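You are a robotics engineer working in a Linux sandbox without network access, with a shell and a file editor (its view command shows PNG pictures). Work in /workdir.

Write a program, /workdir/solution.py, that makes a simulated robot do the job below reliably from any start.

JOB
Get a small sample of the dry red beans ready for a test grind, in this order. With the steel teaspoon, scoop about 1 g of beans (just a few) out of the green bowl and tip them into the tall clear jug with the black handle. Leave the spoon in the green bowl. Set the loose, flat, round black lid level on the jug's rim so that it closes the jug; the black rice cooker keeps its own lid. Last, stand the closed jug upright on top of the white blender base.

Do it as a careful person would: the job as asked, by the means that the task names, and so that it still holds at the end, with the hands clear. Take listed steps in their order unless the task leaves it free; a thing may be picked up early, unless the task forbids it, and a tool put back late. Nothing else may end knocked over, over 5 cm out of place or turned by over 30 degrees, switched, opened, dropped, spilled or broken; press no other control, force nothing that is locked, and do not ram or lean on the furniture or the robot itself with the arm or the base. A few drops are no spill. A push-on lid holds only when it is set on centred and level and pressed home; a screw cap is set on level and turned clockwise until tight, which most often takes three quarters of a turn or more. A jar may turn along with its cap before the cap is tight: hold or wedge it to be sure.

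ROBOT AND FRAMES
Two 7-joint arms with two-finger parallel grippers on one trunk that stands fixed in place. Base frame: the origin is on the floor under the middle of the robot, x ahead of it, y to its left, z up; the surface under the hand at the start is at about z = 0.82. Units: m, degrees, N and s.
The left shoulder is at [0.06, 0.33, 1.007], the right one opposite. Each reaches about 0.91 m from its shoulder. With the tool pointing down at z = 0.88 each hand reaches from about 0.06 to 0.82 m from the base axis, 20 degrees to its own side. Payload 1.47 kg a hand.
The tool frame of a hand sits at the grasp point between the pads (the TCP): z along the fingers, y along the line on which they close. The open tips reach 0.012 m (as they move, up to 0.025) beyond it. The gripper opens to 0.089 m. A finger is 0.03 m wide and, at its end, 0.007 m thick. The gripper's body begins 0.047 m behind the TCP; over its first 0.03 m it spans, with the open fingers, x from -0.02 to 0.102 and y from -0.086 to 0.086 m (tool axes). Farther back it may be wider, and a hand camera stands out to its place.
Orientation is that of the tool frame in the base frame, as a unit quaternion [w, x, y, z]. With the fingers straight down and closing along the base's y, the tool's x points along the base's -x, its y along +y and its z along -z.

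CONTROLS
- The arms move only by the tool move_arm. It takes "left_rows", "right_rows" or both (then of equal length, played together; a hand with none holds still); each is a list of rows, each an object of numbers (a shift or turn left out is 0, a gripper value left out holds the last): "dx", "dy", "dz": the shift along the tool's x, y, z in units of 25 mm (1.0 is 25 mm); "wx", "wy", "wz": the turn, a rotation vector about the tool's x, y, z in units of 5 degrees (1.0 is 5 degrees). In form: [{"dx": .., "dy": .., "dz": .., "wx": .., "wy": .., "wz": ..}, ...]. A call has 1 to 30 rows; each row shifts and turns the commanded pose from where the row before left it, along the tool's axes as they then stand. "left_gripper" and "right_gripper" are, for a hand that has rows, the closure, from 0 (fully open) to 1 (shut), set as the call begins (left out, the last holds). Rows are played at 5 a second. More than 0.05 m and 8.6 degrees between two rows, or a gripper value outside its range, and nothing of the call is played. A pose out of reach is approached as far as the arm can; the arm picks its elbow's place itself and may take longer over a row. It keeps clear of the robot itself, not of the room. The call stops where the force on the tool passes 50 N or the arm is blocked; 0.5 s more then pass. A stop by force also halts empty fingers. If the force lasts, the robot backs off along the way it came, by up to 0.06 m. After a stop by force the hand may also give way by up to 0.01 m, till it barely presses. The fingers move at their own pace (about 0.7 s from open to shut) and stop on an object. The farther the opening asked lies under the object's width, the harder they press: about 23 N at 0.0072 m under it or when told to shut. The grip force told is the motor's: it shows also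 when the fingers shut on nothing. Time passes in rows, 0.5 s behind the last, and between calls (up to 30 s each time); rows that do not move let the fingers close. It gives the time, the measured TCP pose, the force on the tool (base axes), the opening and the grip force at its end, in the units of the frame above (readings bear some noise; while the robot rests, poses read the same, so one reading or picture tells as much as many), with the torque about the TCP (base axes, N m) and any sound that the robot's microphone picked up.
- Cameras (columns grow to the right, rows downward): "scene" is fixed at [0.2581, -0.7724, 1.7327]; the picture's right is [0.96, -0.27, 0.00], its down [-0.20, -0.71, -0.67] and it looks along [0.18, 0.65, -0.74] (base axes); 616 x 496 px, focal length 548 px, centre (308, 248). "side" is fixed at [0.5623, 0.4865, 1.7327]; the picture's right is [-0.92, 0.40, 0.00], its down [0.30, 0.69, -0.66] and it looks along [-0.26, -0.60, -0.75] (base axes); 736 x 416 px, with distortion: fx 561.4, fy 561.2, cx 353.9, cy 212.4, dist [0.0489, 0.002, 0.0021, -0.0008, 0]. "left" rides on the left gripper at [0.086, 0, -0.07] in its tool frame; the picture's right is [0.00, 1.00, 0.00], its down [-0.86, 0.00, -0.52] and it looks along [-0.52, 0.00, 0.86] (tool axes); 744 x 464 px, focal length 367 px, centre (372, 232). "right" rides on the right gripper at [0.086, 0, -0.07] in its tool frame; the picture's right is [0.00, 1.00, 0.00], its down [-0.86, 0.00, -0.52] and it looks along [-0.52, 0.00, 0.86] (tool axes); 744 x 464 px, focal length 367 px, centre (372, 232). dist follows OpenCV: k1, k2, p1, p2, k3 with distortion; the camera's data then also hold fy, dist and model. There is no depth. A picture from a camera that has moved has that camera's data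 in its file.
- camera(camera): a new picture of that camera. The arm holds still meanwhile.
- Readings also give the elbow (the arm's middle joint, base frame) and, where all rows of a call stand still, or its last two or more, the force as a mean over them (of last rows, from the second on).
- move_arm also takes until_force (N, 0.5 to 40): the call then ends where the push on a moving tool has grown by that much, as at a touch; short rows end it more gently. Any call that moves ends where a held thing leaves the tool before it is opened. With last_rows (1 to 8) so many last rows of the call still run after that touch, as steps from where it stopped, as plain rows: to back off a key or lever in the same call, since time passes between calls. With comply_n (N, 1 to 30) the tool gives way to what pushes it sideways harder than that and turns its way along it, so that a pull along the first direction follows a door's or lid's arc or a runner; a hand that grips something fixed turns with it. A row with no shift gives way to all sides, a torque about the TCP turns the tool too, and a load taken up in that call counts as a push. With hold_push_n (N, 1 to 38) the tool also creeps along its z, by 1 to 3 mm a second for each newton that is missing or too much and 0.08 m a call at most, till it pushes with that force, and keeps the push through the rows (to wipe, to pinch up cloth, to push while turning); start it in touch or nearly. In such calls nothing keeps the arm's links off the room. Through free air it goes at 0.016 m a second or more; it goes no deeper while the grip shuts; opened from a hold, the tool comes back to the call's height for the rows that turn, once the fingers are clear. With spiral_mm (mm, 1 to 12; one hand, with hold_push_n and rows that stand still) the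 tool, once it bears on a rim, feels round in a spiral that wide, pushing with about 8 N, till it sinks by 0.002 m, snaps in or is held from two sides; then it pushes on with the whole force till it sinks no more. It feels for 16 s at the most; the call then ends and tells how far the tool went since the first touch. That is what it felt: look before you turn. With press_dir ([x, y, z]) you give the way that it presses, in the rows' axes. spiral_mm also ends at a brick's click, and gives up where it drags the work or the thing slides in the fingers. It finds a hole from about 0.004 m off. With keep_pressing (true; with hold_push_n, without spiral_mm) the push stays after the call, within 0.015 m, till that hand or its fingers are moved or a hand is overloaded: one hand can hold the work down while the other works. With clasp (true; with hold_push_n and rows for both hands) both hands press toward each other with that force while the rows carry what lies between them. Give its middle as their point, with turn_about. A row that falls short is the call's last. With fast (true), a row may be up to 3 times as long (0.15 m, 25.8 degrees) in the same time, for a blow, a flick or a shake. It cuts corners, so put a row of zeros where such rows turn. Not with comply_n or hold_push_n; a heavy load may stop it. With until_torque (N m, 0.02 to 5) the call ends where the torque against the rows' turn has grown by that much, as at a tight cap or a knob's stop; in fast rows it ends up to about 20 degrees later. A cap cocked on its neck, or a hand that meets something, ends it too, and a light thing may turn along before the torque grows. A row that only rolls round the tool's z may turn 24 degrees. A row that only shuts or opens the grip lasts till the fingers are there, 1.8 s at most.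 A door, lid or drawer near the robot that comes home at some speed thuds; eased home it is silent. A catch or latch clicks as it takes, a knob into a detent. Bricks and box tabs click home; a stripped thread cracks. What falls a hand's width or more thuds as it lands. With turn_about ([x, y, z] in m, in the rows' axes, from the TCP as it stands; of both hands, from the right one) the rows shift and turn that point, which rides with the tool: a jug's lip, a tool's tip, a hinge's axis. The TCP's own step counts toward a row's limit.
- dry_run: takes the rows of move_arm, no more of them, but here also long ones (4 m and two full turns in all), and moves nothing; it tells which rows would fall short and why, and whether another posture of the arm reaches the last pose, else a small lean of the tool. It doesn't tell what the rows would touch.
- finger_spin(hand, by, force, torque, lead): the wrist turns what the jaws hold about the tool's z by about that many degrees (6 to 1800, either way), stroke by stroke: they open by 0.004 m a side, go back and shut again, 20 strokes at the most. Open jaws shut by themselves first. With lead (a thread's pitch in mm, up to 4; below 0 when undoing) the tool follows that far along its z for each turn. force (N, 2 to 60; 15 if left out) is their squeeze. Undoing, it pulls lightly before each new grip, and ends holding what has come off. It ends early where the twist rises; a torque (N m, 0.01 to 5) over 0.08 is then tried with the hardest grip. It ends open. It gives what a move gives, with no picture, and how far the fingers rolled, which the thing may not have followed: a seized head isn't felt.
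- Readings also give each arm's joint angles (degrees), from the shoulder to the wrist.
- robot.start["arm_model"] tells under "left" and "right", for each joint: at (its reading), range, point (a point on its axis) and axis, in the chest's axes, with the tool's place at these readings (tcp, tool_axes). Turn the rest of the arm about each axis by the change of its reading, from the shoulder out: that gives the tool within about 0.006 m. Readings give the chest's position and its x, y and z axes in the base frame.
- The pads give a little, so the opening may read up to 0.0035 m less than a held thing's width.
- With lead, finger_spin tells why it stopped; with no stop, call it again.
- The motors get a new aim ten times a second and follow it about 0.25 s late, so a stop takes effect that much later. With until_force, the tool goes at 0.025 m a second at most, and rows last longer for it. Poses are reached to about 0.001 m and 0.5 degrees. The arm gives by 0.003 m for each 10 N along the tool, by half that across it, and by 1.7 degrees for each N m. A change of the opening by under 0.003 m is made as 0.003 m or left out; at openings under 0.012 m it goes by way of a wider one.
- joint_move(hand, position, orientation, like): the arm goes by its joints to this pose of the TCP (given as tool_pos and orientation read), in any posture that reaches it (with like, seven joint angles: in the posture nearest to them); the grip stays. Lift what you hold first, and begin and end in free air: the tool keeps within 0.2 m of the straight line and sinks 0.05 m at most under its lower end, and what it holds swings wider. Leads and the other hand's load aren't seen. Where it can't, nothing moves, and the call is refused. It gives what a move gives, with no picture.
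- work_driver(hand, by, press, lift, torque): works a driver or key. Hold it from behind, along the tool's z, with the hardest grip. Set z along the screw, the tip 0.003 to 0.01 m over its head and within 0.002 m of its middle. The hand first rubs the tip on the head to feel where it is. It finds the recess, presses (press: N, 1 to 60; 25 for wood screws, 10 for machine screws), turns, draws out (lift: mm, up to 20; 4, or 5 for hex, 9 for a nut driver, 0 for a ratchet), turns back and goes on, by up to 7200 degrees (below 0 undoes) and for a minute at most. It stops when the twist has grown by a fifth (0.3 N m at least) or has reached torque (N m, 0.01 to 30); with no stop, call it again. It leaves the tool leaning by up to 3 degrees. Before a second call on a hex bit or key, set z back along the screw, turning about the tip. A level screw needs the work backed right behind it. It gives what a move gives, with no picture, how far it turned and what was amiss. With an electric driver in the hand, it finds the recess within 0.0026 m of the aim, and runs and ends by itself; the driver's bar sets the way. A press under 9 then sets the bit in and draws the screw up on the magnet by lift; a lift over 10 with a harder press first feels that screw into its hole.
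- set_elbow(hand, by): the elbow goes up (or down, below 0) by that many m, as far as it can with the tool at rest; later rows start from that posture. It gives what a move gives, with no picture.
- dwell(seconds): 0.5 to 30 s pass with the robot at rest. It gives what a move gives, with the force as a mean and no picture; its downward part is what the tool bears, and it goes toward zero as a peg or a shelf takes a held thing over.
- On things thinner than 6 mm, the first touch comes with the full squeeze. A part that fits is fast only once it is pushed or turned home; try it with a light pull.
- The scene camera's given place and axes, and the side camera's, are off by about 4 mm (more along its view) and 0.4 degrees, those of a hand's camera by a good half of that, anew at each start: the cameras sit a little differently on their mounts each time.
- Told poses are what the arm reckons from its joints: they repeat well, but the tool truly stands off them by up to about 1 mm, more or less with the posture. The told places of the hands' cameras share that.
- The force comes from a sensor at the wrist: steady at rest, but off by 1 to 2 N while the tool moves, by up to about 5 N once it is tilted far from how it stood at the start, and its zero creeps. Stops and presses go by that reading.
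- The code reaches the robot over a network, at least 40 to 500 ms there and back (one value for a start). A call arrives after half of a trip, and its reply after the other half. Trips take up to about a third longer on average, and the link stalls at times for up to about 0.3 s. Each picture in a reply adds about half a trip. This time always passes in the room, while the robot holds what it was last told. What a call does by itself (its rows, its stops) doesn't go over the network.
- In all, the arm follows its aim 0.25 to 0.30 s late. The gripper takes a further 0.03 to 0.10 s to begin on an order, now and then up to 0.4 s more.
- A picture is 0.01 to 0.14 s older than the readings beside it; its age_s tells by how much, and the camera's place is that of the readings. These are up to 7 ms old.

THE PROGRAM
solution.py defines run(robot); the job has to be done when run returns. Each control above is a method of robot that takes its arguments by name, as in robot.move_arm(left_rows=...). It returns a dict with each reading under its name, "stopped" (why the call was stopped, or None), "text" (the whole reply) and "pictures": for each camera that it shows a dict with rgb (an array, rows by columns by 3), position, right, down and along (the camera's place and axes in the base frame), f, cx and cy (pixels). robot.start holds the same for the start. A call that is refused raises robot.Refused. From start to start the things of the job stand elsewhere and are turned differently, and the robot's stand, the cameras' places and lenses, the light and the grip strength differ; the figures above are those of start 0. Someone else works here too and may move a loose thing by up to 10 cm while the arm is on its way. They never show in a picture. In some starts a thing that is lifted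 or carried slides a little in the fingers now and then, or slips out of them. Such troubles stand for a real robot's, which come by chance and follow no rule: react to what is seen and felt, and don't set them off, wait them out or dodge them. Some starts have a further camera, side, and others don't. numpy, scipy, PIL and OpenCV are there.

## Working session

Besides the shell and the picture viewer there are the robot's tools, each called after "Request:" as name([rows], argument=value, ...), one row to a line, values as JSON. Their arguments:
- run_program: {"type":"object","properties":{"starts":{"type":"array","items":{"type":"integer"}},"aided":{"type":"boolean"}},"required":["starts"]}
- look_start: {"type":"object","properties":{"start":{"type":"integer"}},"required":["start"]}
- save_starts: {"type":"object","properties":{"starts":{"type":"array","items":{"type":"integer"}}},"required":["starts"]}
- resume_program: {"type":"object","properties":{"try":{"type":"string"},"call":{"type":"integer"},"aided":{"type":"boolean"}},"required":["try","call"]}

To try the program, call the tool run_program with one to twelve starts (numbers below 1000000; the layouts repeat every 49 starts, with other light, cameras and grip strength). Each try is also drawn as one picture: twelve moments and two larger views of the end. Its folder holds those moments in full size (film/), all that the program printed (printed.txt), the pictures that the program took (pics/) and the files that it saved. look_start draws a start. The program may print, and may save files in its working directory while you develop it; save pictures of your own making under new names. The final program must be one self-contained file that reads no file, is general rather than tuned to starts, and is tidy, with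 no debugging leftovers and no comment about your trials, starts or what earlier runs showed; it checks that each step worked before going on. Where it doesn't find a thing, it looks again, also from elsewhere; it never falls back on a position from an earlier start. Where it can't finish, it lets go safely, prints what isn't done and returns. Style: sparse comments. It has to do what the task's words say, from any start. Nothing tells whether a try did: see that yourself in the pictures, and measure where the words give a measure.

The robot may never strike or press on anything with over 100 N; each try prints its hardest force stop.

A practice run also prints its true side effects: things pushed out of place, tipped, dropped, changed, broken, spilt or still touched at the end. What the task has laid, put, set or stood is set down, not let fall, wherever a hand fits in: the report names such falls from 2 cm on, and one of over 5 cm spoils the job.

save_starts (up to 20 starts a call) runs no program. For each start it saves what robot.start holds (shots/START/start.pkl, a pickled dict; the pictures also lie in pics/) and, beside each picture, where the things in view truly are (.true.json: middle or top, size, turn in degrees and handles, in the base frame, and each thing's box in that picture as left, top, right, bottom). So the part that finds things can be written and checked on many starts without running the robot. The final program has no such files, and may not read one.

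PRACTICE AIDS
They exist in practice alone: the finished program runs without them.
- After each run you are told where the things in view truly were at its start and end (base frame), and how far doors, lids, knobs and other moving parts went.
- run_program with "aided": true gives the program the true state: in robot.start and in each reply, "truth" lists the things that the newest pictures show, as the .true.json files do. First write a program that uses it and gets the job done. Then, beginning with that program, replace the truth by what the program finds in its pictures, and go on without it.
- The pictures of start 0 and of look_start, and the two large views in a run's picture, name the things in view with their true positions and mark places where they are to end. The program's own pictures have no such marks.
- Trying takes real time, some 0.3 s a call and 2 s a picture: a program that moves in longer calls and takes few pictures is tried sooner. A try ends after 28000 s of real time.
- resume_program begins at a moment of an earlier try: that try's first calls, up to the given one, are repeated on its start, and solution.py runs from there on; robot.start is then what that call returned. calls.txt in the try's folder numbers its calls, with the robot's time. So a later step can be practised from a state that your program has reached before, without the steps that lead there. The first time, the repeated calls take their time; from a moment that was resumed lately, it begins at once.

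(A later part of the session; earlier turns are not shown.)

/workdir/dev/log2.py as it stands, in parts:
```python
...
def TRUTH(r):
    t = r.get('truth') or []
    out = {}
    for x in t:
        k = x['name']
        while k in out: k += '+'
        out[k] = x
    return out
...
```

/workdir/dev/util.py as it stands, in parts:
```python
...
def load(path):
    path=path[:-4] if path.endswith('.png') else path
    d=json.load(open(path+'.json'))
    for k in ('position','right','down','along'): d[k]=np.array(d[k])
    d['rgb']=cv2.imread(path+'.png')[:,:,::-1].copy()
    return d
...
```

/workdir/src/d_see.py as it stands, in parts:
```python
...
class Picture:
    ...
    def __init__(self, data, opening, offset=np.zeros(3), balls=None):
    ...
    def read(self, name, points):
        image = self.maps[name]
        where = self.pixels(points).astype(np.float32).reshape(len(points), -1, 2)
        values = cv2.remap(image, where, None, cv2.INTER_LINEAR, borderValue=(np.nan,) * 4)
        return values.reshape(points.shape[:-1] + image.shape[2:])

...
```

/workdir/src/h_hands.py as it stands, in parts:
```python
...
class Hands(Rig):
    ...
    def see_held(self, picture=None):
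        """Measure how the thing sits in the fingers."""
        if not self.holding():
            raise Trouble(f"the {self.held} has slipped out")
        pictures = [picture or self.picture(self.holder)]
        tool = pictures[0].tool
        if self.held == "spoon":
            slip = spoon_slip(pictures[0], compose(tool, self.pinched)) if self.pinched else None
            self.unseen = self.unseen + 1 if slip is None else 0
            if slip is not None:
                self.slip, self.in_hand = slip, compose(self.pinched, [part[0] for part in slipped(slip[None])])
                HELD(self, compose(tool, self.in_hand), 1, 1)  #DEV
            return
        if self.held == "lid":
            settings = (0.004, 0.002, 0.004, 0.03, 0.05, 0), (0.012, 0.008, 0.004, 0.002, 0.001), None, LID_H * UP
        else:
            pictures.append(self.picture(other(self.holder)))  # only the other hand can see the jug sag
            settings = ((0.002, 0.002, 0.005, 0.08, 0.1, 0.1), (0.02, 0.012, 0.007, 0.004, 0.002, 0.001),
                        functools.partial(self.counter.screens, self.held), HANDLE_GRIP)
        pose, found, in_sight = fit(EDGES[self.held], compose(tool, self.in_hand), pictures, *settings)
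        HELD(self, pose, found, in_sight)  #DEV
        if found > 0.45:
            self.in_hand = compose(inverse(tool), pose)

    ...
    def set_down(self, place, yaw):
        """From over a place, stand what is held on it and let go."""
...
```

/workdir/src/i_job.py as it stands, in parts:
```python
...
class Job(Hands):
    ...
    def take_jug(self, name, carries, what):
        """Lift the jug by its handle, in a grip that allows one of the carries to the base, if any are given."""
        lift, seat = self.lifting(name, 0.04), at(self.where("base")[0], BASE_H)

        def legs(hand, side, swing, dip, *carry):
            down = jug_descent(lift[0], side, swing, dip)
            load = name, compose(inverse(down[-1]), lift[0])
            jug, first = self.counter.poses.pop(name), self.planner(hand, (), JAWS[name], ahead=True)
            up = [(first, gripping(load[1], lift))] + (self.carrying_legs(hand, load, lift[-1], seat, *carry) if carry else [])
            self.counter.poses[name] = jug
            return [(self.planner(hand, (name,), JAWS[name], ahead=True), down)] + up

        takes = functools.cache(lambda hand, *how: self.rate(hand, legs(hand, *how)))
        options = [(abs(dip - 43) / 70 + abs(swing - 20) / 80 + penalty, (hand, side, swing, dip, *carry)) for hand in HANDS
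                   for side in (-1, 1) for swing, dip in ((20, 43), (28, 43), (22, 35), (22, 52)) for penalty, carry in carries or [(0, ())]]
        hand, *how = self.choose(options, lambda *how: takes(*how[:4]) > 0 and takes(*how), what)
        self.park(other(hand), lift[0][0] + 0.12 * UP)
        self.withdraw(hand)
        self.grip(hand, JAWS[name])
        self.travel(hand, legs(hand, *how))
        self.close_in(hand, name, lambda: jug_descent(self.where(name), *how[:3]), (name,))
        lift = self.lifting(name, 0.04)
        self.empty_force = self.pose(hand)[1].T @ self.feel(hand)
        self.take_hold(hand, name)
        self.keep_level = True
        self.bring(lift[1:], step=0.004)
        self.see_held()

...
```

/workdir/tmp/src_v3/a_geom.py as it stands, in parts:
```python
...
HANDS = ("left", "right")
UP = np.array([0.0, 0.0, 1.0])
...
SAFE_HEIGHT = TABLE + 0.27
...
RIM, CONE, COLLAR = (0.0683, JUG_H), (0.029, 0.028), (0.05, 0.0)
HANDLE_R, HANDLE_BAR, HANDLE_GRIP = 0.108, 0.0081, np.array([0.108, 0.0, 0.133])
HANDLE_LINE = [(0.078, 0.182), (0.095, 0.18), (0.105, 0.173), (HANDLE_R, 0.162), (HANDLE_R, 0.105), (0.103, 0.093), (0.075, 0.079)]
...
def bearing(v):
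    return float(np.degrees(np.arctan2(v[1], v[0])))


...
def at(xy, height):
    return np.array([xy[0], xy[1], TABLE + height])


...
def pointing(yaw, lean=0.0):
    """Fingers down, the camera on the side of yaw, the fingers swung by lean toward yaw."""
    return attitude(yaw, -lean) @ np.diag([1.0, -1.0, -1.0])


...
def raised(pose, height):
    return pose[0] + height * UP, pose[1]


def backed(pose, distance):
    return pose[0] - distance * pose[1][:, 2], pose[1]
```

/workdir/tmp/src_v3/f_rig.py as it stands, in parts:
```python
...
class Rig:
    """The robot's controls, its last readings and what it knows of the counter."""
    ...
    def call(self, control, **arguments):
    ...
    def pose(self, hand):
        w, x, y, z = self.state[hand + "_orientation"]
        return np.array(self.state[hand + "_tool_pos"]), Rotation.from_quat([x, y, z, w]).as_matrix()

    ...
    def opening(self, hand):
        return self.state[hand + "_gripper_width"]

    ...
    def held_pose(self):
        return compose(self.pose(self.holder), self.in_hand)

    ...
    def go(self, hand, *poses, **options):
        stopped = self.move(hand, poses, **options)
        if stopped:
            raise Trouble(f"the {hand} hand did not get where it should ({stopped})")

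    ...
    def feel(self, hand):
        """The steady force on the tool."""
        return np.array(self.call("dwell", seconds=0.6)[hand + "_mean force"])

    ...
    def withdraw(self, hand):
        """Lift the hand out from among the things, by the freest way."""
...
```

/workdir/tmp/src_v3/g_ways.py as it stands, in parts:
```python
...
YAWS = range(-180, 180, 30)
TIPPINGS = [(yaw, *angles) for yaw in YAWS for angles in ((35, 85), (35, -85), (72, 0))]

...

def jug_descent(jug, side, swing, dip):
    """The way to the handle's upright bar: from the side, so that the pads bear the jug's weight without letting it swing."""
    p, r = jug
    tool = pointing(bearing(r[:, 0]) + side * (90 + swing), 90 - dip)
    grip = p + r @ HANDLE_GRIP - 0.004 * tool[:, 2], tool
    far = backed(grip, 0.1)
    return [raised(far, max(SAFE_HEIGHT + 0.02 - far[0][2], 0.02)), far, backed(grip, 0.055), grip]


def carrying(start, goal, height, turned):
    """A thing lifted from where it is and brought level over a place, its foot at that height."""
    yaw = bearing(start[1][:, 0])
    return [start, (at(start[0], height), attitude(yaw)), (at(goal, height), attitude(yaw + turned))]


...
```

```bash
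cd /workdir; cat src/e_find.py; cat dev/log2.py; cat build.sh; cat dev/e10.py; cat dev/ev.sh dev/lg.sh; cat tmp/t25.py; ls; ls tries 2>/dev/null | tail -20
```

```text
# ---------------------------------------------------------------- finding things

CELL = 0.0025
GRID = level_grid(np.arange(0.1, 1.05, CELL), np.arange(-0.65, 0.6, CELL), TABLE)


def stencil(inside, around):
    return (inside / inside.sum() - around / max(around.sum(), 1)).astype(np.float32)


def round_stencil(inner, outer, margin):
    span = np.arange(-60, 61) * CELL
    r = np.hypot(span, span[:, None])
    inside = (r >= inner) & (r <= outer)
    return stencil(inside, ~inside & (r >= inner - margin) & (r <= outer + margin))


def spoon_stencil(yaw):
    along, across, _ = np.moveaxis(level_grid(*[np.arange(-34, 35) * CELL] * 2, 0) @ attitude(yaw), 2, 0)
    x, half, _ = np.array(SPOON_SHAPE).T
    beyond = np.maximum(np.abs(across) - np.interp(along, x, half), np.abs(along) - x[-1])
    return stencil((beyond < 0) / np.interp(along, x, half + 0.004), (beyond > 0.003) & (beyond < 0.01))


def marks(name):
    """What gives a thing away from afar: (class, height, stencil) for each turn that it may have."""
    if name == "spoon":
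        return {yaw: [("grey", 0.007, spoon_stencil(yaw))] for yaw in range(0, 360, 8)}
    return {0: {"bowl": [("green", 0.05, round_stencil(0, BOWL_R, 0.02))],
                "lid": [("slate", 0.02, round_stencil(0, LID_R, 0.015))],
                "base": [("white", 0.09, round_stencil(0, 0.075, 0.04)), ("white", 0.012, round_stencil(0, BASE_R, 0.02)),
                         ("black", BASE_H, round_stencil(0, DRIVE[0], 0.015))],
                "jug": [("lines", JUG_H, round_stencil(RIM[0] - 0.002, RIM[0] + 0.002, 0.006)), ("grey", CONE[1], round_stencil(0, 0.04, 0.04))],
                "closed jug": [("slate", LID_SEAT + 0.02, round_stencil(0, LID_R, 0.015))],
                "cooker": [("black", 0.17, round_stencil(0, COOKER_R, 0.03)), ("black", 0.03, round_stencil(0, COOKER_R - 0.01, 0.03))],
                }.get(name) or [(name, 0.09, round_stencil(0, MUG_R, 0.02)), (name, 0.01, round_stencil(0, MUG_R, 0.02))]}


def likely_places(name, picture, height, near=None, count=4):
    laid, scores, turns = {}, [], marks(name)
    for signs in turns.values():
        for kind, level, _ in signs:
            if (kind, level) not in laid:
                view = np.nan_to_num(picture.read(kind, GRID + (height + level) * UP))
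                laid[kind, level] = cv2.morphologyEx(view, cv2.MORPH_TOPHAT, np.ones((15, 15))) if name == "spoon" else view
        scores.append(sum(cv2.filter2D(laid[kind, level], -1, kernel) for kind, level, kernel in signs))
    score, yaws = np.max(scores, 0), np.array(list(turns))[np.argmax(scores, 0)]
    if near is not None:
        score[np.linalg.norm(GRID[..., :2] - near[:2], axis=2) > 0.15] = 0
    for _ in range(count):
        cell = np.unravel_index(score.argmax(), score.shape)
        if score[cell] < 0.15:
            break
        yield GRID[cell] + height * UP, attitude(yaws[cell])
        score[np.linalg.norm(GRID - GRID[cell], axis=2) < 0.025] = 0


def handle_turn(kind, line, p, picture):
    """The turn at which a handle, a line of (radius, height), shows best against what is beside it."""
    yaws = np.arange(0.0, 360.0, 3.0)
    radius, _, height = resampled([(r, 0, z) for r, z in line], 16)[0].T
    points = p + radius[:, None] * heading(yaws)[:, None] + height[:, None] * UP
    aside = 0.013 * along_curve(points, np.gradient(points, axis=1), picture.eye)[1]
    on, one, other = (picture.read(kind, points + k * aside) for k in (0, 1, -1))
    return attitude(yaws[np.argmax(np.nan_to_num(on - 0.4 * (one + other)).mean(1))])


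def posts_of(name, pose):
    (x, y, z), out = pose[0], pose[1][:, 0]
    rings = {"spoon": [(d, 0.012, 0, 0.014) for d in (-0.055, -0.02, 0.02, 0.05)],
             "bowl": [(0, BOWL_R, 0, BOWL_H)],
             "lid": [(0, LID_R, 0, 0.022), (0, KNOB_R, 0, LID_H)],
             "base": [(0, BASE_R, 0, BASE_H), (0, 0.12, 0.05, 0.115)],
             "cooker": [(0, COOKER_R + 0.03, 0, COOKER_H), (0, 0.06, 0, 0.25)],
             "jug": JUG_POSTS,
             "closed jug": JUG_POSTS + [(0, LID_R, JUG_H, JUG_H + 0.01), (0, KNOB_R, JUG_H, LID_SEAT + LID_H)],
             }.get(name, [(0, MUG_R + 0.002, 0, MUG_H), (0.05, 0.011, 0.015, 0.085), (0.068, 0.011, 0.025, 0.08)])
    return [[x + d * out[0], y + d * out[1], radius, z + bottom, z + top] for d, radius, bottom, top in rings]


class Counter:
    """Where the things stand, how surely that is known, and which of them were not where they were last seen."""

    HANDLES = {"jug": ("black", HANDLE_LINE), "closed jug": ("black", HANDLE_LINE), **{c: (c, MUG_HANDLE) for c in MUGS}}
    ENOUGH = {"base": 0.5, "jug": 0.5, "closed jug": 0.55, "cooker": 0.25}

    def __init__(self):
        self.poses, self.doubt, self.extra = {}, {}, {}
        self.missing, self.sighted = set(), set()
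        self.wall = 0.78

    def posts(self):
        return {name: posts_of(name, pose) for name, pose in self.poses.items()} | self.extra

    def posts_but(self, *names):
        return [p for name, posts in self.posts().items() if name not in names for p in posts]

    def room_at(self, point, *leaving_out):
        return float(post_gap(point[None], np.zeros(1), self.posts_but(*leaving_out)))

    def expect(self, name, p, yaw, doubt):
        self.poses[name], self.doubt[name] = (p, attitude(yaw)), doubt

    def forget(self, name):
        self.missing.discard(name)
        return self.poses.pop(name, None)

    def screens(self, name, picture):
        return self.posts_but(name, "spoon"), np.concatenate([np.zeros((0, 4))] + [b for other, b in picture.balls.items() if other != name])

    def refit(self, name, pose, picture, reaches=(0.012, 0.007, 0.004, 0.002, 0.001)):
        freedom = 0.03, 0.03, 0, 0, 0, 0.3 if name in ("spoon", "jug", "closed jug") else 0
        pose, found, in_sight = fit(EDGES[name], pose, [picture], freedom, reaches, functools.partial(self.screens, name))
        return pose, found * (found >= self.ENOUGH.get(name, 0.65)), in_sight

    def search(self, name, picture, near=None):
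        best = None, 0.0, 0.0
        for p, r in likely_places(name, picture, 0.0 if near is None else near[2] - TABLE, near):
            if p[0] < self.wall - 0.68 or (name == "spoon" and p[1] < -0.45):
                continue
            for reaches in ((0.025, 0.015, 0.008), (0.008, 0.004, 0.003, 0.002, 0.001))[name == "spoon":]:
                if name in self.HANDLES:
                    r = handle_turn(*self.HANDLES[name], p, picture)
                (p, r), found, in_sight = self.refit(name, (p, r), picture, reaches)
            if in_sight > (0.6 if name == "spoon" else 0.4) and found * min(in_sight, 0.8) > best[1] * min(best[2], 0.8):
                best = (p, r), found, in_sight
        return best

    def vacated(self, name, picture):
        """Whether bare wood shows where the thing was."""
        p, r = self.poses[name]
        inset = 0.002 if name == "spoon" else 0.007
        edges = EDGES[name](r.T @ (picture.eye - p))
        inside = p + np.concatenate([points - inset * normals for kind, points, normals in edges if kind != "ridge"]) @ r.T
        wood = picture.read("wood", inside)[~screened(inside, picture.eye, *self.screens(name, picture))]
        return np.nansum(wood) > max(0.45 * np.isfinite(wood).sum(), 0.2 * len(inside))

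    def note(self, name, picture, pose, found, in_sight):
        """Keep the better of two sightings that agree. A poor one in a new place only calls for a closer look."""
        ray = picture.eye - pose[0]
        doubt = 0.0004 + 0.005 * (ray @ ray) / max(ray[2], 0.1) / np.sqrt(found * in_sight)
        old, old_doubt = self.poses.get(name, pose), self.doubt.get(name, 1.0)
        agree = np.linalg.norm(pose[0] - old[0]) + 0.0005 * angle_between(pose[1], old[1]) < 1.5 * (doubt + old_doubt)
        if not agree and (doubt > 0.008 or found < 0.6):
            SAY('   poor', name, pose[0].round(3), round(found, 2), round(doubt, 4))  #DEV
            return doubt < 0.014 and self.miss(name)
        if not agree or doubt < 1.2 * old_doubt:
            NOTE(name, self.poses.get(name), pose, found, in_sight, doubt)  #DEV
            self.poses[name], self.doubt[name] = pose, doubt
        self.sighted.add(name)
        self.missing.discard(name)

    def miss(self, name):
        if name not in MUGS:
            SAY('   missing', name)  #DEV
            self.missing.add(name)

    def measure_wall(self, pictures):
        """How far ahead the wooden top meets the wall that carries the cupboard."""
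        wood = np.max([np.nan_to_num(picture.read("wood", GRID)) for picture in pictures], 0).sum(1) * CELL
        rows = np.flatnonzero(wood > 0.2)
        if len(rows):
            self.wall = max(self.wall, GRID[rows[-1], 0, 0])

    def discover(self, name, pictures):
        finds = [(picture, *self.search(name, picture)) for picture in pictures]
        best = max(finds, key=lambda f: f[2] ** 2 * min(f[3], 0.8))
        if best[2]:
            self.note(name, *best)

    def update(self, picture):
        for name in [n for n in self.poses if n != "cooker"]:
            pose, found, in_sight = self.refit(name, self.poses[name], picture)
            if found and in_sight > 0.3:
                if name not in MUGS:
                    self.note(name, picture, pose, found, in_sight)
            elif in_sight > 0.3 or name in self.missing:
                vacated = self.vacated(name, picture)
                find = self.search(name, picture, self.poses[name][0]) if vacated or in_sight > 0.45 or name in self.missing else (None, 0)
                if find[1]:
                    self.note(name, picture, *find)
                elif vacated:
                    self.miss(name)


import pickle as _pickle
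_T, _P, _M = {}, [], []
import time as _time
_N = [0]
_F = open('log.txt', 'a', buffering=1)
def SAY(*a):
    print(*a, file=_F)
def LOG(rig, control, a, r):
    _N[0] += 1
    _T.update(TRUTH(r))
    if control == 'camera':
        SAY(f'  [{_N[0]}] camera {a["camera"]}')
        _P.append((_N[0], a['camera'], rig.opening(a['camera']), rig.offsets[a['camera']], rig.held, rig.holder, rig.in_hand, dict(rig.counter.poses), TRUTH(r), _M.pop() if _M else None))
        _pickle.dump(_P, open('pics.pkl', 'wb')); return
    if control == 'dry_run': return
    h = a.get('hand') or ('left' if 'left_rows' in a else 'right' if 'right_rows' in a else getattr(rig, '_h', 'left'))
    rig._h = h
    p, R = rig.pose(h)
    x = {k: v for k, v in a.items() if not k.endswith('rows') and k not in ('hand', 'position', 'orientation', 'like')}
    extra = f' like_err={np.abs(np.degrees(rig.joints(h)) - a["like"]).max():.0f}' if 'like' in a else ''
    snd = [l for l in r['text'].split('\n') if 'sound' in l or 'heard' in l]
    SAY(f'  [{_N[0]}] {r["time"]:.1f} {control[:5]} {h[0]} n={len(a.get(h + "_rows", []))} {x or ""} p={p.round(4).tolist()} z={R[:, 2].round(2).tolist()} w={rig.opening(h)}/{r[h + "_grasp_force"]} F={r.get(h + "_mean force", r[h + "_contact_force"])} T={r[h + "_ft_torque"]} q={np.degrees(rig.joints(h)).round().astype(int).tolist()}{extra} {snd or ""} {(r["stopped"] or "")[:110]}')
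def TRUTH(r):
    t = r.get('truth') or []
    out = {}
    for x in t:
        k = x['name']
        while k in out: k += '+'
        out[k] = x
    return out
_NAMES = {'bowl': 'plastic bowl', 'lid': 'blender lid', 'base': 'blender', 'spoon': 'teaspoon', 'jug': 'blender jug', 'closed jug': 'blender jug'}
def MARK(rig, what): _M.append(what)
def NOTE(name, old, pose, found, in_sight, doubt):
    t = _T.get(_NAMES.get(name)); err = ''
    if t:
        c = np.array(t['centre'][:2]) - (0.025 * heading(t['yaw'])[:2] if 'jug' in name else 0)
        err = f' err={(1000 * (pose[0][:2] - c)).round(1).tolist()}' + (f",{wrap(bearing(pose[1][:, 0]) - t['yaw']):.1f}" if name in ('spoon', 'jug', 'closed jug') else '')
    d = 1000 * np.linalg.norm(pose[0] - old[0]) if old else -1
    SAY(f'   note {name} {pose[0][:2].round(4).tolist()} {bearing(pose[1][:, 0]):.0f} f={found:.2f} s={in_sight:.2f} doubt={1000 * doubt:.1f} moved={d:.1f}{err}')
def HELD(rig, pose, found, in_sight):
    was = compose(rig.pose(rig.holder), rig.in_hand); d = compose(inverse(was), pose); t = _T.get(_NAMES[rig.held], {})
    e = Rotation.from_matrix(pose[1]).as_euler('ZYX', degrees=True).round(1).tolist()
    SAY(f'   held {rig.held} f={found:.2f} s={in_sight:.2f} shift={(1000 * d[0]).round(1).tolist()} turn={Rotation.from_matrix(d[1]).as_rotvec(degrees=True).round(1).tolist()} at={pose[0].round(4).tolist()} ypr={e} true={t.get("centre")} {t.get("yaw")} tilt={t.get("tilt")} z={t.get("foot_top_z")}')
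def BEANMAP(*a): pass
#!/bin/bash
# ./build.sh -> dev build with logging; ./build.sh final -> tidy build
cd /workdir
if [ "$1" = final ]; then cat src/*.py | grep -v '#DEV$' > solution.py; else cat src/*.py dev/log2.py "$@" > solution.py; fi
python3 -m py_compile solution.py && wc -l solution.py

def run(robot):
    job = Job.__new__(Job); Rig.__init__(job, robot)
    out = []; last = None
    p, r = job.pose('left')
    job.move('left', [(p + 0.02 * UP, r)])
    for k in range(24):
        s = robot.camera(camera='right'); t = TRUTH(s)['blender jug']
        now = (t['centre'], t['yaw'], t['tilt'])
        if now != last: out.append(f"{s['time']:.2f} w={s['left_gripper_width']} g={s['left_grasp_force']} F={s['left_contact_force']} T={s['left_ft_torque']} {now}")
        last = now
    print('\n'.join(out[:16]), s['time'])
#!/bin/bash
# ev.sh runprefix... : events only
for d in "$@"; do for r in /workdir/runs/$d*; do echo "== $(basename $r)"; awk '/^  \[/{n=$1} /TROUBLE|COUNT|missing|poor|no room|refused|seat|push|STEP/{printf "%s %s\n",n,$0} /note/{match($0,/moved=[0-9.]+/); if (substr($0,RSTART+6,RLENGTH-6)+0>12) print n,$0}' $r/log.txt | sed -e 's/   */ /g' -e 's/ in jug / j/' -e 's/COUNT /C/' -e 's/STEP \([a-z]*\) [a-z ]* \([0-9]\)/S:\1\2/' -e 's/, /,/g' -e 's/ f=.* moved/ moved/' -e 's/stopped in row [0-9]* ([a-z]* hand): //' -e 's/did not get where it should//' | cut -c1-110 | tr '\n' ';' | cut -c1-${W:-1500}; echo; done; done
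#!/bin/bash
# lg.sh run [from-pattern] : compact log
f=/workdir/runs/$1/log.txt
sed -n "/${2:-STEP}/,\$p" $f | grep -v camera | grep -v -E "note .* moved=[0-9]\.[0-9] " | sed -e 's/ q=\[[^]]*\]//' -e 's/ z=\[[^]]*\]//' -e 's/stopped in row \([0-9]*\) ([a-z]* hand): the force on the tool changed.*/TOUCH \1/' -e "s/'until_force'/uf/" -e 's/, /,/g' -e 's/move_ //' -e 's/^ *//' | cut -c1-${3:-200}
exec(open('/workdir/dev/marks.py').read())
run=sys.argv[1]; R={r['n']:r for r in rows(run)}; ims=[]
for n in sys.argv[2:]:
    r=R[int(n)]; im=cv2.resize(cv2.imread(r['file']),None,fx=float(os.environ.get('S',0.66)),fy=float(os.environ.get('S',0.66)),interpolation=cv2.INTER_AREA); im=(255*(im/255.)**0.7).astype(np.uint8); cv2.putText(im,f"{n} {r['cam']}",(3,14),0,0.5,(0,255,255),1); ims.append(im)
    t=r['truth'].get('blender jug',{}); print(n,r['cam'],t.get('centre'),t.get('yaw'),t.get('tilt'))
cv2.imwrite('tmp/m.png',grid(ims,int(os.environ.get('C',3))))
__pycache__
build.sh
dev
pics
runs
shots
solution.py
src
start0
tmp
```

```bash
cd /workdir; ls runs | tail -12; sed -n 250,285p runs/020_start7/calls.txt | cut -c1-150; grep -n "\[25[5-9]\]\|\[26[0-9]\]" runs/020_start7/log.txt | cut -c1-200; cat dev/offline.py
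```

```text
019_start8
019_start9
020_start0
020_start1
020_start3
020_start4
020_start6
020_start7
020_start8
020_start9
021_start7
022_start7
250 379.3 s dwell
251 380.2 s move_arm
252 381.4 s dwell
253 382.3 s move_arm
254 383.5 s dwell
255 383.6 s camera
256 385.7 s move_arm
257 387.4 s move_arm
258 387.5 s camera
259 388.0 s camera
260 393.4 s joint_move
261 394.5 s move_arm
262 398.9 s joint_move
263 399.1 s camera
264 399.4 s camera
265 403.7 s move_arm
266 403.8 s camera
267 404.1 s camera
268 406.8 s move_arm
269 406.9 s camera
270 407.2 s camera
271 410.4 s move_arm
272 411.7 s dwell
273 413.0 s move_arm
274 413.1 s camera
275 416.1 s move_arm
276 416.3 s camera
277 416.5 s camera
278 418.0 s move_arm
279 418.1 s camera
280 418.4 s camera
281 421.5 s move_arm
282 421.7 s camera
283 421.9 s camera
284 427.0 s move_arm
285 427.2 s camera
452:  [255] camera right
455:  [256] 385.7 move_ r n=1 {'right_gripper': 0.1573033707865168} p=[0.4113, -0.0028, 1.0686] z=[0.25, 0.0, -0.97] w=0.0745/0.0 F=[-0.35, -0.33, 0.37] T=[0.02, -0.02, 0.01] q=[139, -39, -67, 109, -5
456:  [257] 387.4 move_ r n=5  p=[0.3987, -0.0028, 1.1141] z=[0.25, -0.01, -0.97] w=0.0745/0.1 F=[-0.2, -0.2, 0.1] T=[0.02, -0.02, 0.02] q=[139, -36, -64, 103, -46, 91, -103]  
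457:  [258] camera right
459:  [259] camera left
462:  [260] 393.4 joint r n=0  p=[0.2585, -0.4629, 1.2525] z=[0.16, 0.47, -0.87] w=0.0745/0.0 F=[-0.8, -1.2, 0.7] T=[0.08, -0.09, -0.03] q=[-32, -26, -18, 96, 22, 123, 71] like_err=1  
463:  [261] 394.5 move_ l n=1 {'left_gripper': 0.6404494382022472} p=[0.2586, 0.463, 1.2517] z=[0.16, -0.48, -0.86] w=0.0319/0.0 F=[-0.18, -0.63, 1.58] T=[0.18, 0.03, 0.03] q=[22, -45, -39, 98, 4, 115
464:  [262] 398.9 joint l n=0  p=[0.2792, 0.0712, 1.1096] z=[0.24, -0.69, -0.68] w=0.0319/0.1 F=[0.0, -1.3, 2.3] T=[0.38, 0.1, 0.04] q=[-13, -70, 24, 151, 67, 82, -73] like_err=4  
465:  [263] camera left
467:  [264] camera right
468:  [265] 403.7 move_ l n=9 {'until_force': 4} p=[0.2779, 0.0706, 1.0243] z=[0.24, -0.69, -0.68] w=0.0319/0.0 F=[-0.3, -0.9, 2.4] T=[0.34, 0.06, 0.06] q=[-9, -74, 32, 164, 77, 75, -80]  
469:  [266] camera left
471:  [267] camera right
472:  [268] 406.8 move_ l n=5 {'until_force': 4} p=[0.2883, 0.0411, 0.9932] z=[0.23, -0.69, -0.68] w=0.0319/0.1 F=[0.0, -0.9, 2.0] T=[0.3, 0.08, 0.03] q=[-10, -68, 42, 164, 87, 70, -83]  
473:  [269] camera left
exec(open('/workdir/dev/lib.py').read())
exec(open('/workdir/dev/fake.py').read())
import re
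W=pickle.load(open('tmp/world.pkl','rb'))
class Stub:
    def __init__(s,tool): s.tool=tool; s.eye=tool[0]
def camera_offset(p): return np.zeros(3),0
def beans_show_in_jug(*a): return True
Counter.refit=lambda self,name,pose,*a:(pose,1,1)
def _upd(self,p): self.sighted|=set(self.poses)
Counter.update=_upd
Counter.measure_wall=lambda *a:None
said=[]
def SAY(*a):
    if a[0]=='   best': said.append(f'{a[1].split()[0][:4]}{str(a[2]).replace(" ","").replace("left","L").replace("right","R").replace(chr(39),"")}{a[3]}')
class J(Job):
    def picture(s,hand,data=None): return Stub(s.pose(hand))
    def survey(s):
        s.counter.wall=W[s.n][0]; s.counter.poses=dict(W[s.n][1]); s.counter.doubt={k:0.001 for k in s.counter.poses}
        if s.jitter is not None: s.jitter(s)
        for h in HANDS: s.park(h)
    def see_held(s,p=None): return True
    def holding(s): return True
    def holding_well(s): return True
    def count_beans(s): return s.script.pop(0)
    def grip(s,hand,o): return Job.grip(s,hand,o or {0.02:0.007,0.075:0.052,0.032:0.018}.get(round(s.opening(hand),3),0.007))
    def touch(s,hand,shift,force,step=0):
        s.go(hand,(s.pose(hand)[0]+0.63*shift,s.pose(hand)[1])); return True
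    def lower(s,f):
        z=s.held_pose()[0][2]-TABLE; floor=LID_SEAT if z>0.19 else BASE_H if z>0.14 else 0
        s.go(s.holder,raised(s.pose(s.holder),floor-z))
    def feel(s,hand): return np.zeros(3)
def jitter(seed):
    def f(j):
        rng=np.random.default_rng([j.n,seed]); c=j.counter
        for name in rng.permutation(['spoon','jug','lid','bowl'])[:2]:
            p,r=c.poses.pop(name)
            for _ in range(100):
                q=p+rng.uniform(0.04,0.1)*heading(rng.uniform(0,360)),turn(UP,rng.uniform(-40,40))@r
                mine=np.array(posts_of(name,q)); others=np.array([x for v in c.posts().values() for x in v if x[2]!=0.12 or x[3]==TABLE])
                gap=np.linalg.norm(mine[:,None,:2]-others[:,:2],axis=2)-mine[:,2:3]-others[:,2]
                if gap.min()>0.015 and q[0][0]>c.wall-0.6 and abs(q[0][1])<0.45: break
            else: q=p,r
            c.poses[name]=q
    return f
def one(n,jitter=None):
    f=Fake(n); f.st['stopped']=None; j=J(f); j.n=n; j.jitter=jitter; j.script=[5,2,2,0,2,2,0]+[0]*9; said.clear(); t0=time.time(); res=''
    steps=[j.survey,j.fetch_beans,j.leave_spoon,j.close_jug,j.mount_jug,j.clear_away]
    while steps:
        try:
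            if j.setbacks: j.recover(isinstance(last,Blocked))
            steps[0](); steps.pop(0); j.progress()
        except Trouble as t:
            last=t
            res+=f'[{steps[0].__name__}: {t}]'; j.setbacks+=1
            if j.setbacks>int(os.environ.get('TRIES',3)): res='FAIL '+res; break
    sc=lambda w:float(re.search(r'[-0-9.]+$',w).group())
    print(n,res or 'ok',f'cpu{time.time()-t0:.0f}',*[w.replace('array([','').replace(',0.82])','').replace('np.float64','') for w in said if sc(w)<0.25 or w[:4] in('reac','move') or os.environ.get('ALL')],flush=True)
if __name__=='__main__':
    for a in sys.argv[1:]:
        n,_,seed=a.partition(':'); print(seed and seed+'/',end=''); one(int(n),jitter(int(seed)) if seed else None)
```

```bash
cd /workdir; cat > dev/restore.py <<'EOF'
# restore.py RUN CALL -> tmp/state.py with restored(robot): a Job as it was at that call
import pickle, sys, base64
P=pickle.load(open(f'/workdir/runs/{sys.argv[1]}/pics.pkl','rb')); n=int(sys.argv[2])
rows=[p for p in P if p[0]<=n]; last=rows[-1]
off={p[1]:p[3] for p in rows}
W=pickle.load(open('/workdir/tmp/world.pkl','rb')); k=int(sys.argv[1].split('start')[1])%49
blob=base64.b64encode(pickle.dumps(dict(off=off,held=last[4],holder=last[5],in_hand=last[6],poses=last[7],wall=W[k][0]))).decode()
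open('/workdir/tmp/state.py','w').write(f'''
def restored(robot):
    import base64
    s=_pickle.loads(base64.b64decode("{blob}"))
    job=Job.__new__(Job); Rig.__init__(job,robot)
    job.setbacks, job.tried, job.views = 0, [], []
    job.pinched, job.slip, job.unseen = None, np.zeros(3), 0
    job.beans, job.strokes = 4, []
    job.offsets=s['off']; job.held,job.holder,job.in_hand=s['held'],s['holder'],s['in_hand']
    job.counter.poses=s['poses']; job.counter.doubt={{k:0.003 for k in s['poses']}}; job.counter.wall=s['wall']
    job.parked={{'left':np.radians([22,-45,-39,98,4,115,-60]),'right':np.radians([-32,-26,-18,96,22,123,71])}}
    return job
''')
print(last[0],last[4],list(last[7]))
EOF
python3 dev/restore.py 020_start7 259; sed -n 463,500p runs/020_start7/log.txt | cut -c1-260; sed -n 1,30p dev/top.py; head -c 600 runs/020_start7/printed.txt
```

```text
259 None ['bowl', 'base', 'cooker', 'yellow', 'blue', 'red', 'closed jug']
  [261] 394.5 move_ l n=1 {'left_gripper': 0.6404494382022472} p=[0.2586, 0.463, 1.2517] z=[0.16, -0.48, -0.86] w=0.0319/0.0 F=[-0.18, -0.63, 1.58] T=[0.18, 0.03, 0.03] q=[22, -45, -39, 98, 4, 115, 101]  
  [262] 398.9 joint l n=0  p=[0.2792, 0.0712, 1.1096] z=[0.24, -0.69, -0.68] w=0.0319/0.1 F=[0.0, -1.3, 2.3] T=[0.38, 0.1, 0.04] q=[-13, -70, 24, 151, 67, 82, -73] like_err=4  
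  [263] camera left
   note closed jug [0.4107, -0.0029] 179 f=0.82 s=0.96 doubt=3.0 moved=2.6 err=[-1.3, 0.1],-1.1
  [264] camera right
  [265] 403.7 move_ l n=9 {'until_force': 4} p=[0.2779, 0.0706, 1.0243] z=[0.24, -0.69, -0.68] w=0.0319/0.0 F=[-0.3, -0.9, 2.4] T=[0.34, 0.06, 0.06] q=[-9, -74, 32, 164, 77, 75, -80]  
  [266] camera left
   note closed jug [0.4103, -0.0033] 179 f=0.63 s=0.69 doubt=3.3 moved=0.6 err=[-1.7, -0.3],-1.4
  [267] camera right
  [268] 406.8 move_ l n=5 {'until_force': 4} p=[0.2883, 0.0411, 0.9932] z=[0.23, -0.69, -0.68] w=0.0319/0.1 F=[0.0, -0.9, 2.0] T=[0.3, 0.08, 0.03] q=[-10, -68, 42, 164, 87, 70, -83]  
  [269] camera left
   note closed jug [0.41, -0.0032] 179 f=0.64 s=0.54 doubt=3.3 moved=0.3 err=[-2.0, -0.2],-1.1
  [270] camera right
  [271] 410.4 move_ l n=6 {'until_force': 4} p=[0.301, 0.0005, 0.9558] z=[0.23, -0.69, -0.68] w=0.0319/0.0 F=[0.2, -0.8, 2.7] T=[0.35, 0.12, 0.02] q=[-13, -62, 57, 160, 100, 63, -87]  
  [272] 411.7 dwell l n=0 {'seconds': 0.6} p=[0.3008, 0.0007, 0.9557] z=[0.24, -0.69, -0.68] w=0.0319/0.0 F=[-0.04, -0.82, 2.45] T=[0.33, 0.09, 0.03] q=[-13, -62, 57, 160, 100, 63, -87]  
  [273] 413.0 move_ l n=1 {'left_gripper': 1.0} p=[0.301, 0.0009, 0.9557] z=[0.24, -0.69, -0.68] w=0.0179/27.7 F=[0.46, -0.54, 2.54] T=[0.38, 0.0, 0.06] q=[-13, -62, 57, 160, 100, 63, -87]  
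  [274] camera left
  [275] 416.1 move_ l n=11  p=[0.3011, 0.0031, 0.9955] z=[0.24, -0.69, -0.68] w=0.0179/27.6 F=[-0.4, -0.6, -6.4] T=[0.29, 0.85, 0.05] q=[-13, -63, 50, 158, 92, 65, -82]  
  [276] camera left
  [277] camera right
   held closed jug f=0.68 s=0.65 shift=[5.7, -10.1, -4.9] turn=[-2.2, -1.7, 2.8] at=[0.4041, 0.0077, 0.8538] ypr=[-178.2, -2.0, -2.0] true=[0.384, 0.0, 0.96] -179.0 tilt=1 z=[0.855, 1.065]
  [278] 418.0 move_ r n=3  p=[0.2904, -0.4793, 1.2748] z=[0.4, 0.53, -0.75] w=0.0745/0.1 F=[-1.0, -0.6, 1.1] T=[-0.05, -0.04, -0.02] q=[-37, -26, -20, 98, 34, 116, 86]  
  [279] camera left
  [280] camera right
   best carry the jug to the base (0.19, 0) 0.7
  [281] 421.5 move_ l n=11  p=[0.2959, 0.0081, 1.1487] z=[0.26, -0.71, -0.65] w=0.0179/27.7 F=[-0.2, -0.9, -4.7] T=[0.55, 0.27, 0.04] q=[-15, -64, 32, 142, 74, 76, -70] ['heard: thud'] 
  [282] camera left
  [283] camera right
   poor red [0.323 0.599 0.82 ] 0.71 0.0251
  [284] 427.0 move_ l n=20  p=[0.5774, 0.0481, 1.1506] z=[0.25, -0.72, -0.65] w=0.0179/27.8 F=[-3.2, -0.9, 0.9] T=[0.49, 0.4, 0.04] q=[-41, -2, 58, 104, 51, 55, -78]  
  [285] camera left
  [286] camera right
   held closed jug f=0.13 s=0.66 shift=[-18.7, -0.3, 18.7] turn=[-3.1, 9.5, -3.0] at=[0.7039, 0.0466, 1.0305] ypr=[178.3, 9.1, -3.1] true=[0.589, 0.012, 1.052] 108.0 tilt=50 z=[0.913, 1.191]
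  [287] 428.7 move_ l n=2 {'until_force': 4} p=[0.5777, 0.0477, 1.1502] z=[0.26, -0.72, -0.65] w=0.0179/28.3 F=[0.1, -1.1, -4.9] T=[0.55, 0.18, -0.01] q=[-41, -2, 57, 105, 52, 54, -79]  stopped in row 2 (left hand): the force on the tool changed by as much as 
TROUBLE the left hand did not get where it should (stopped in row 2 (left hand): the force on the tool changed by as much as was asked; the commanded pose now lies on the row's line, as far along as the tool got)
STEP standing the jug on the base 1
  [288] 430.0 dwell l n=0 {'seconds': 0.6} p=[0.578, 0.048, 1.1504] z=[0.26, -0.71, -0.65] w=0.0179/27.8 F=[-0.29, -0.89, -4.79] T=[0.55, 0.11, 0.05] q=[-41, -2, 57, 104, 51, 54, -78]  
  [289] camera left
__name__='x'
exec(open('/workdir/dev/offline.py').read())
def top(c,label,S=420):
    im=np.full((int(0.95*S),int(1.1*S),3),255,np.uint8); P=lambda x,y:(int((0.55-y)*S),int((1.0-x)*S))
    col={'spoon':(0,0,0),'bowl':(0,160,0),'lid':(90,90,90),'base':(200,150,150),'jug':(255,100,0),'closed jug':(255,0,0),'cooker':(50,50,120)}
    for n,posts in c.posts().items():
        for x,y,r,*_ in posts: cv2.circle(im,P(x,y),int(r*S),col.get(n,(0,180,220)),1,cv2.LINE_AA)
    if 'spoon' in c.poses: p,r=c.poses['spoon']; cv2.circle(im,P(*(p+0.046*r[:,0])[:2]),6,(0,0,255),-1)
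    for x in (c.wall,c.wall-CUPBOARD_DEPTH,c.wall-0.65): cv2.line(im,P(x,.55),P(x,-.55),(150,150,150),1)
    for y in (.33,-.33): cv2.circle(im,P(.06,y),int(.065*S),(0,0,0),1)
    cv2.putText(im,label,(3,14),0,0.5,(0,0,0),1); return im
def job_for(a):
    n,_,seed=a.partition(':'); j=J(Fake(int(n))); j.robot.st['stopped']=None; j.n=int(n); j.jitter=jitter(int(seed)) if seed else None; j.survey(); return j
if sys.argv[0].endswith('top.py'):
    cv2.imwrite('tmp/m.png',grid([top(job_for(a).counter,a) for a in sys.argv[1:]],4))
While stopping: cannot find the closed jug
Stopped: the closed jug has slipped out. Not done: standing the jug on the base, moving the hands clear.
```

```bash
cd /workdir; cp -r src tmp/src_v4; python3 - <<'EOF'
import re
s=open('src/g_ways.py').read()
old=s[s.index('def jug_descent'):s.index('def carrying(')]
new='''def jug_descent(jug, side, swing, dip):
    """The way to the handle's upright bar: from the side, one finger through the loop and close under its top."""
    p, r = jug
    tool = pointing(bearing(r[:, 0]) + side * (90 + swing), 90 - dip)
    drop = (0.015 + 0.009 * abs(tool[2, 2])) / np.cos(np.radians(dip))
    grip = p + r @ HANDLE_TOP - drop * UP - 0.004 * tool[:, 2], tool
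    far = backed(grip, 0.08)
    return [raised(far, max(SAFE_HEIGHT + 0.02 - far[0][2], 0.02)), far, backed(grip, 0.05), grip]


'''
open('src/g_ways.py','w').write(s.replace(old,new))
s=open('src/a_geom.py').read()
s=s.replace("HANDLE_R, HANDLE_BAR, HANDLE_GRIP = 0.108, 0.0081, np.array([0.108, 0.0, 0.133])","HANDLE_R, HANDLE_BAR, HANDLE_TOP = 0.108, 0.0081, np.array([0.108, 0.0, 0.163])")
open('src/a_geom.py','w').write(s)
s=open('src/h_hands.py').read()
s=s.replace("self.held), HANDLE_GRIP)","self.held), HANDLE_TOP - 0.02 * UP)")
open('src/h_hands.py','w').write(s)
s=open('src/i_job.py').read()
s=s.replace("""(abs(dip - 43) / 70 + abs(swing - 20) / 80 + penalty, (hand, side, swing, dip, *carry)) for hand in HANDS
                   for side in (-1, 1) for swing, dip in ((20, 43), (28, 43), (22, 35), (22, 52)) for penalty""","""(dip / 70 + swing / 80 + penalty, (hand, side, swing, dip, *carry)) for hand in HANDS
                   for side in (-1, 1) for swing, dip in JUG_GRIPS for penalty""")
open('src/i_job.py','w').write(s)
s=open('src/g_ways.py').read()
s=s.replace("TIPPINGS = ","JUG_GRIPS = [(6, 0), (7, 10), (9, 20), (13, 30), (20, 43)]\nTIPPINGS = ")
open('src/g_ways.py','w').write(s)
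EOF
cat > dev/e11.py <<'EOF'

def show(job, tag):
    h = job.holder or 'left'
    f = job.feel(h); s = job.state
    for c in HANDS:
        t = TRUTH(job.call('camera', camera=c)).get('blender jug')
        if t: break
    print(tag, f"t={s['time']:.0f} w={job.opening(h)} g={s[h + '_grasp_force']} T={s[h + '_ft_torque']}", t and (t['centre'], t['yaw'], t['tilt'], t['foot_top_z']))

def run(robot):
    job = restored(robot)
    for grip in GRIPS:
        JUG_GRIPS[:] = [grip]
        try:
            job.take_jug('closed jug', None, 'x')
        except Trouble as t:
            print(grip, t); return
        h = job.holder; print(grip, h, job.pose(h)[0].round(3), job.pose(h)[1][:, 2].round(2))
        show(job, 'up4')
        for k in range(2):
            job.go(h, raised(job.pose(h), 0.075), step=0.015); show(job, 'up')
        for k in range(2):
            job.go(h, raised(job.pose(h), 0.0), step=0.015); job.call('dwell', seconds=3); show(job, 'wait')
        job.go(h, raised(job.pose(h), -0.15), step=0.015); show(job, 'down')
        p, r = job.held_pose()
        job.set_down(at(p, 0), bearing(r[:, 0])); show(job, 'set')
        job.withdraw(h)
EOF
echo "GRIPS=[(6,0),(7,10),(9,20)]" > tmp/par.py; ./build.sh tmp/state.py tmp/par.py dev/e11.py
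```

```text
1943 solution.py
```

Request:
resume_program(try="020_start7", call=259, aided=true)

```text
start 7: the program crashed; ended at 475 s after 65 calls; force stops 0; side effects: none; picture: runs/023_start7/film.png
truly, at the start (base frame, m): teaspoon middle [0.381, 0.25, 0.827], turned 179.0 degrees; plastic bowl middle [0.272, -0.188, 0.85], turned -126.0 degrees; blender jug middle [0.445, 0.12, 0.923], turned 180.0 degrees; blender lid middle [0.506, -0.221, 0.839], turned 39.0 degrees; blender middle [0.684, 0.038, 0.895], turned -132.0 degrees; rice cooker lid middle [0.663, 0.34, 1.035], turned -90.0 degrees; plastic mug middle [0.348, 0.336, 0.868], turned 20.0 degrees; blender speed dial middle [0.615, 0.099, 0.905], turned to 0.0 degrees (shut 0.0, open 120.0); blender drive middle [0.684, 0.038, 0.966], turned to -0.0 degrees (shut 0.0, open 180.0)
truly, at the end (base frame, m): teaspoon middle [0.246, -0.171, 0.865], turned -30.0 degrees; plastic bowl middle [0.272, -0.188, 0.85], turned -126.0 degrees; blender jug middle [0.379, 0.0, 0.923], turned -177.0 degrees; blender lid middle [0.405, 0.002, 1.032], turned 49.0 degrees; blender middle [0.684, 0.038, 0.895], turned -132.0 degrees; plastic mug middle [0.348, 0.336, 0.868], turned 20.0 degrees; blender speed dial middle [0.615, 0.099, 0.905], turned to 0.0 degrees (shut 0.0, open 120.0); blender drive middle [0.684, 0.038, 0.966], turned to -0.0 degrees (shut 0.0, open 180.0); rice cooker heat dial middle [0.533, 0.34, 0.872], turned to 210.0 degrees (shut 210.0, open 0.0); duster middle [0.55, -0.701, 1.459], its own corners [[0.534, -0.578, 1.355], [0.533, -0.812, 1.371], [0.571, -0.815, 1.355], [0.569, -0.583, 1.372]], 13% lying open
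truly, parts that move: blender speed dial turns from 0 (shut) to 120 (open) degrees: 0 at the start, 0 to 0 on the way, 0 at the end; blender drive turns from 0 (shut) to 180 (open) degrees: -0 at the start, -0 to -0 on the way, -0 at the end; rice cooker heat dial turns from 210 (shut) to 0 (open) degrees: 210 at the start, 210 to 210 on the way, 210 at the end
(6, 0) left [ 0.299 -0.003  1.007] [ 0.16 -0.99 -0.  ]
up4 t=420 w=0.0198 g=27.8 T=[0.51, 0.87, 0.22] ([0.38, -0.003, 0.96], -180.0, 1, [0.854, 1.065])
up t=423 w=0.0175 g=28.1 T=[0.51, 0.87, 0.17] ([0.38, -0.006, 1.037], 176.0, 5, [0.925, 1.149])
up t=427 w=0.0175 g=27.8 T=[0.51, 0.87, 0.15] ([0.38, -0.005, 1.113], 176.0, 5, [1.002, 1.225])
wait t=433 w=0.0175 g=27.3 T=[0.49, 0.87, 0.16] ([0.38, -0.005, 1.113], 176.0, 5, [1.002, 1.225])
wait t=439 w=0.0175 g=28.0 T=[0.51, 0.87, 0.18] ([0.38, -0.005, 1.113], 176.0, 5, [1.002, 1.225])
down t=443 w=0.0175 g=27.7 T=[0.53, 0.88, 0.2] ([0.378, -0.005, 0.963], 176.0, 5, [0.851, 1.076])
Traceback (most recent call last):
  File "solution.py", line 1942, in run
    job.set_down(at(p, 0), bearing(r[:, 0])); show(job, 'set')
    ~~~~~~~~~~~~^^^^^^^^^^^^^^^^^^^^^^^^^^^^
  File "solution.py", line 1342, in set_down
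    p, r = self.release()
           ~~~~~~~~~~~~^^
  File "solution.py", line 1332, in release
    self.go(hand, backed(self.pose(hand), 0.08 if name in JUGS else 0.05), step=0.01)
    ~~~~~~~^^^^^^^^^^^^^^^^^^^^^^^^^^^^^^^^^^^^^^^^^^^^^^^^^^^^^^^^^^^^^^^^^^^^^^^^^^
  File "solution.py", line 955, in go
    raise Trouble(f"the {hand} hand did not get where it should ({stopped})")
<run_path>.Trouble: the left hand did not get where it should (out of reach)
```

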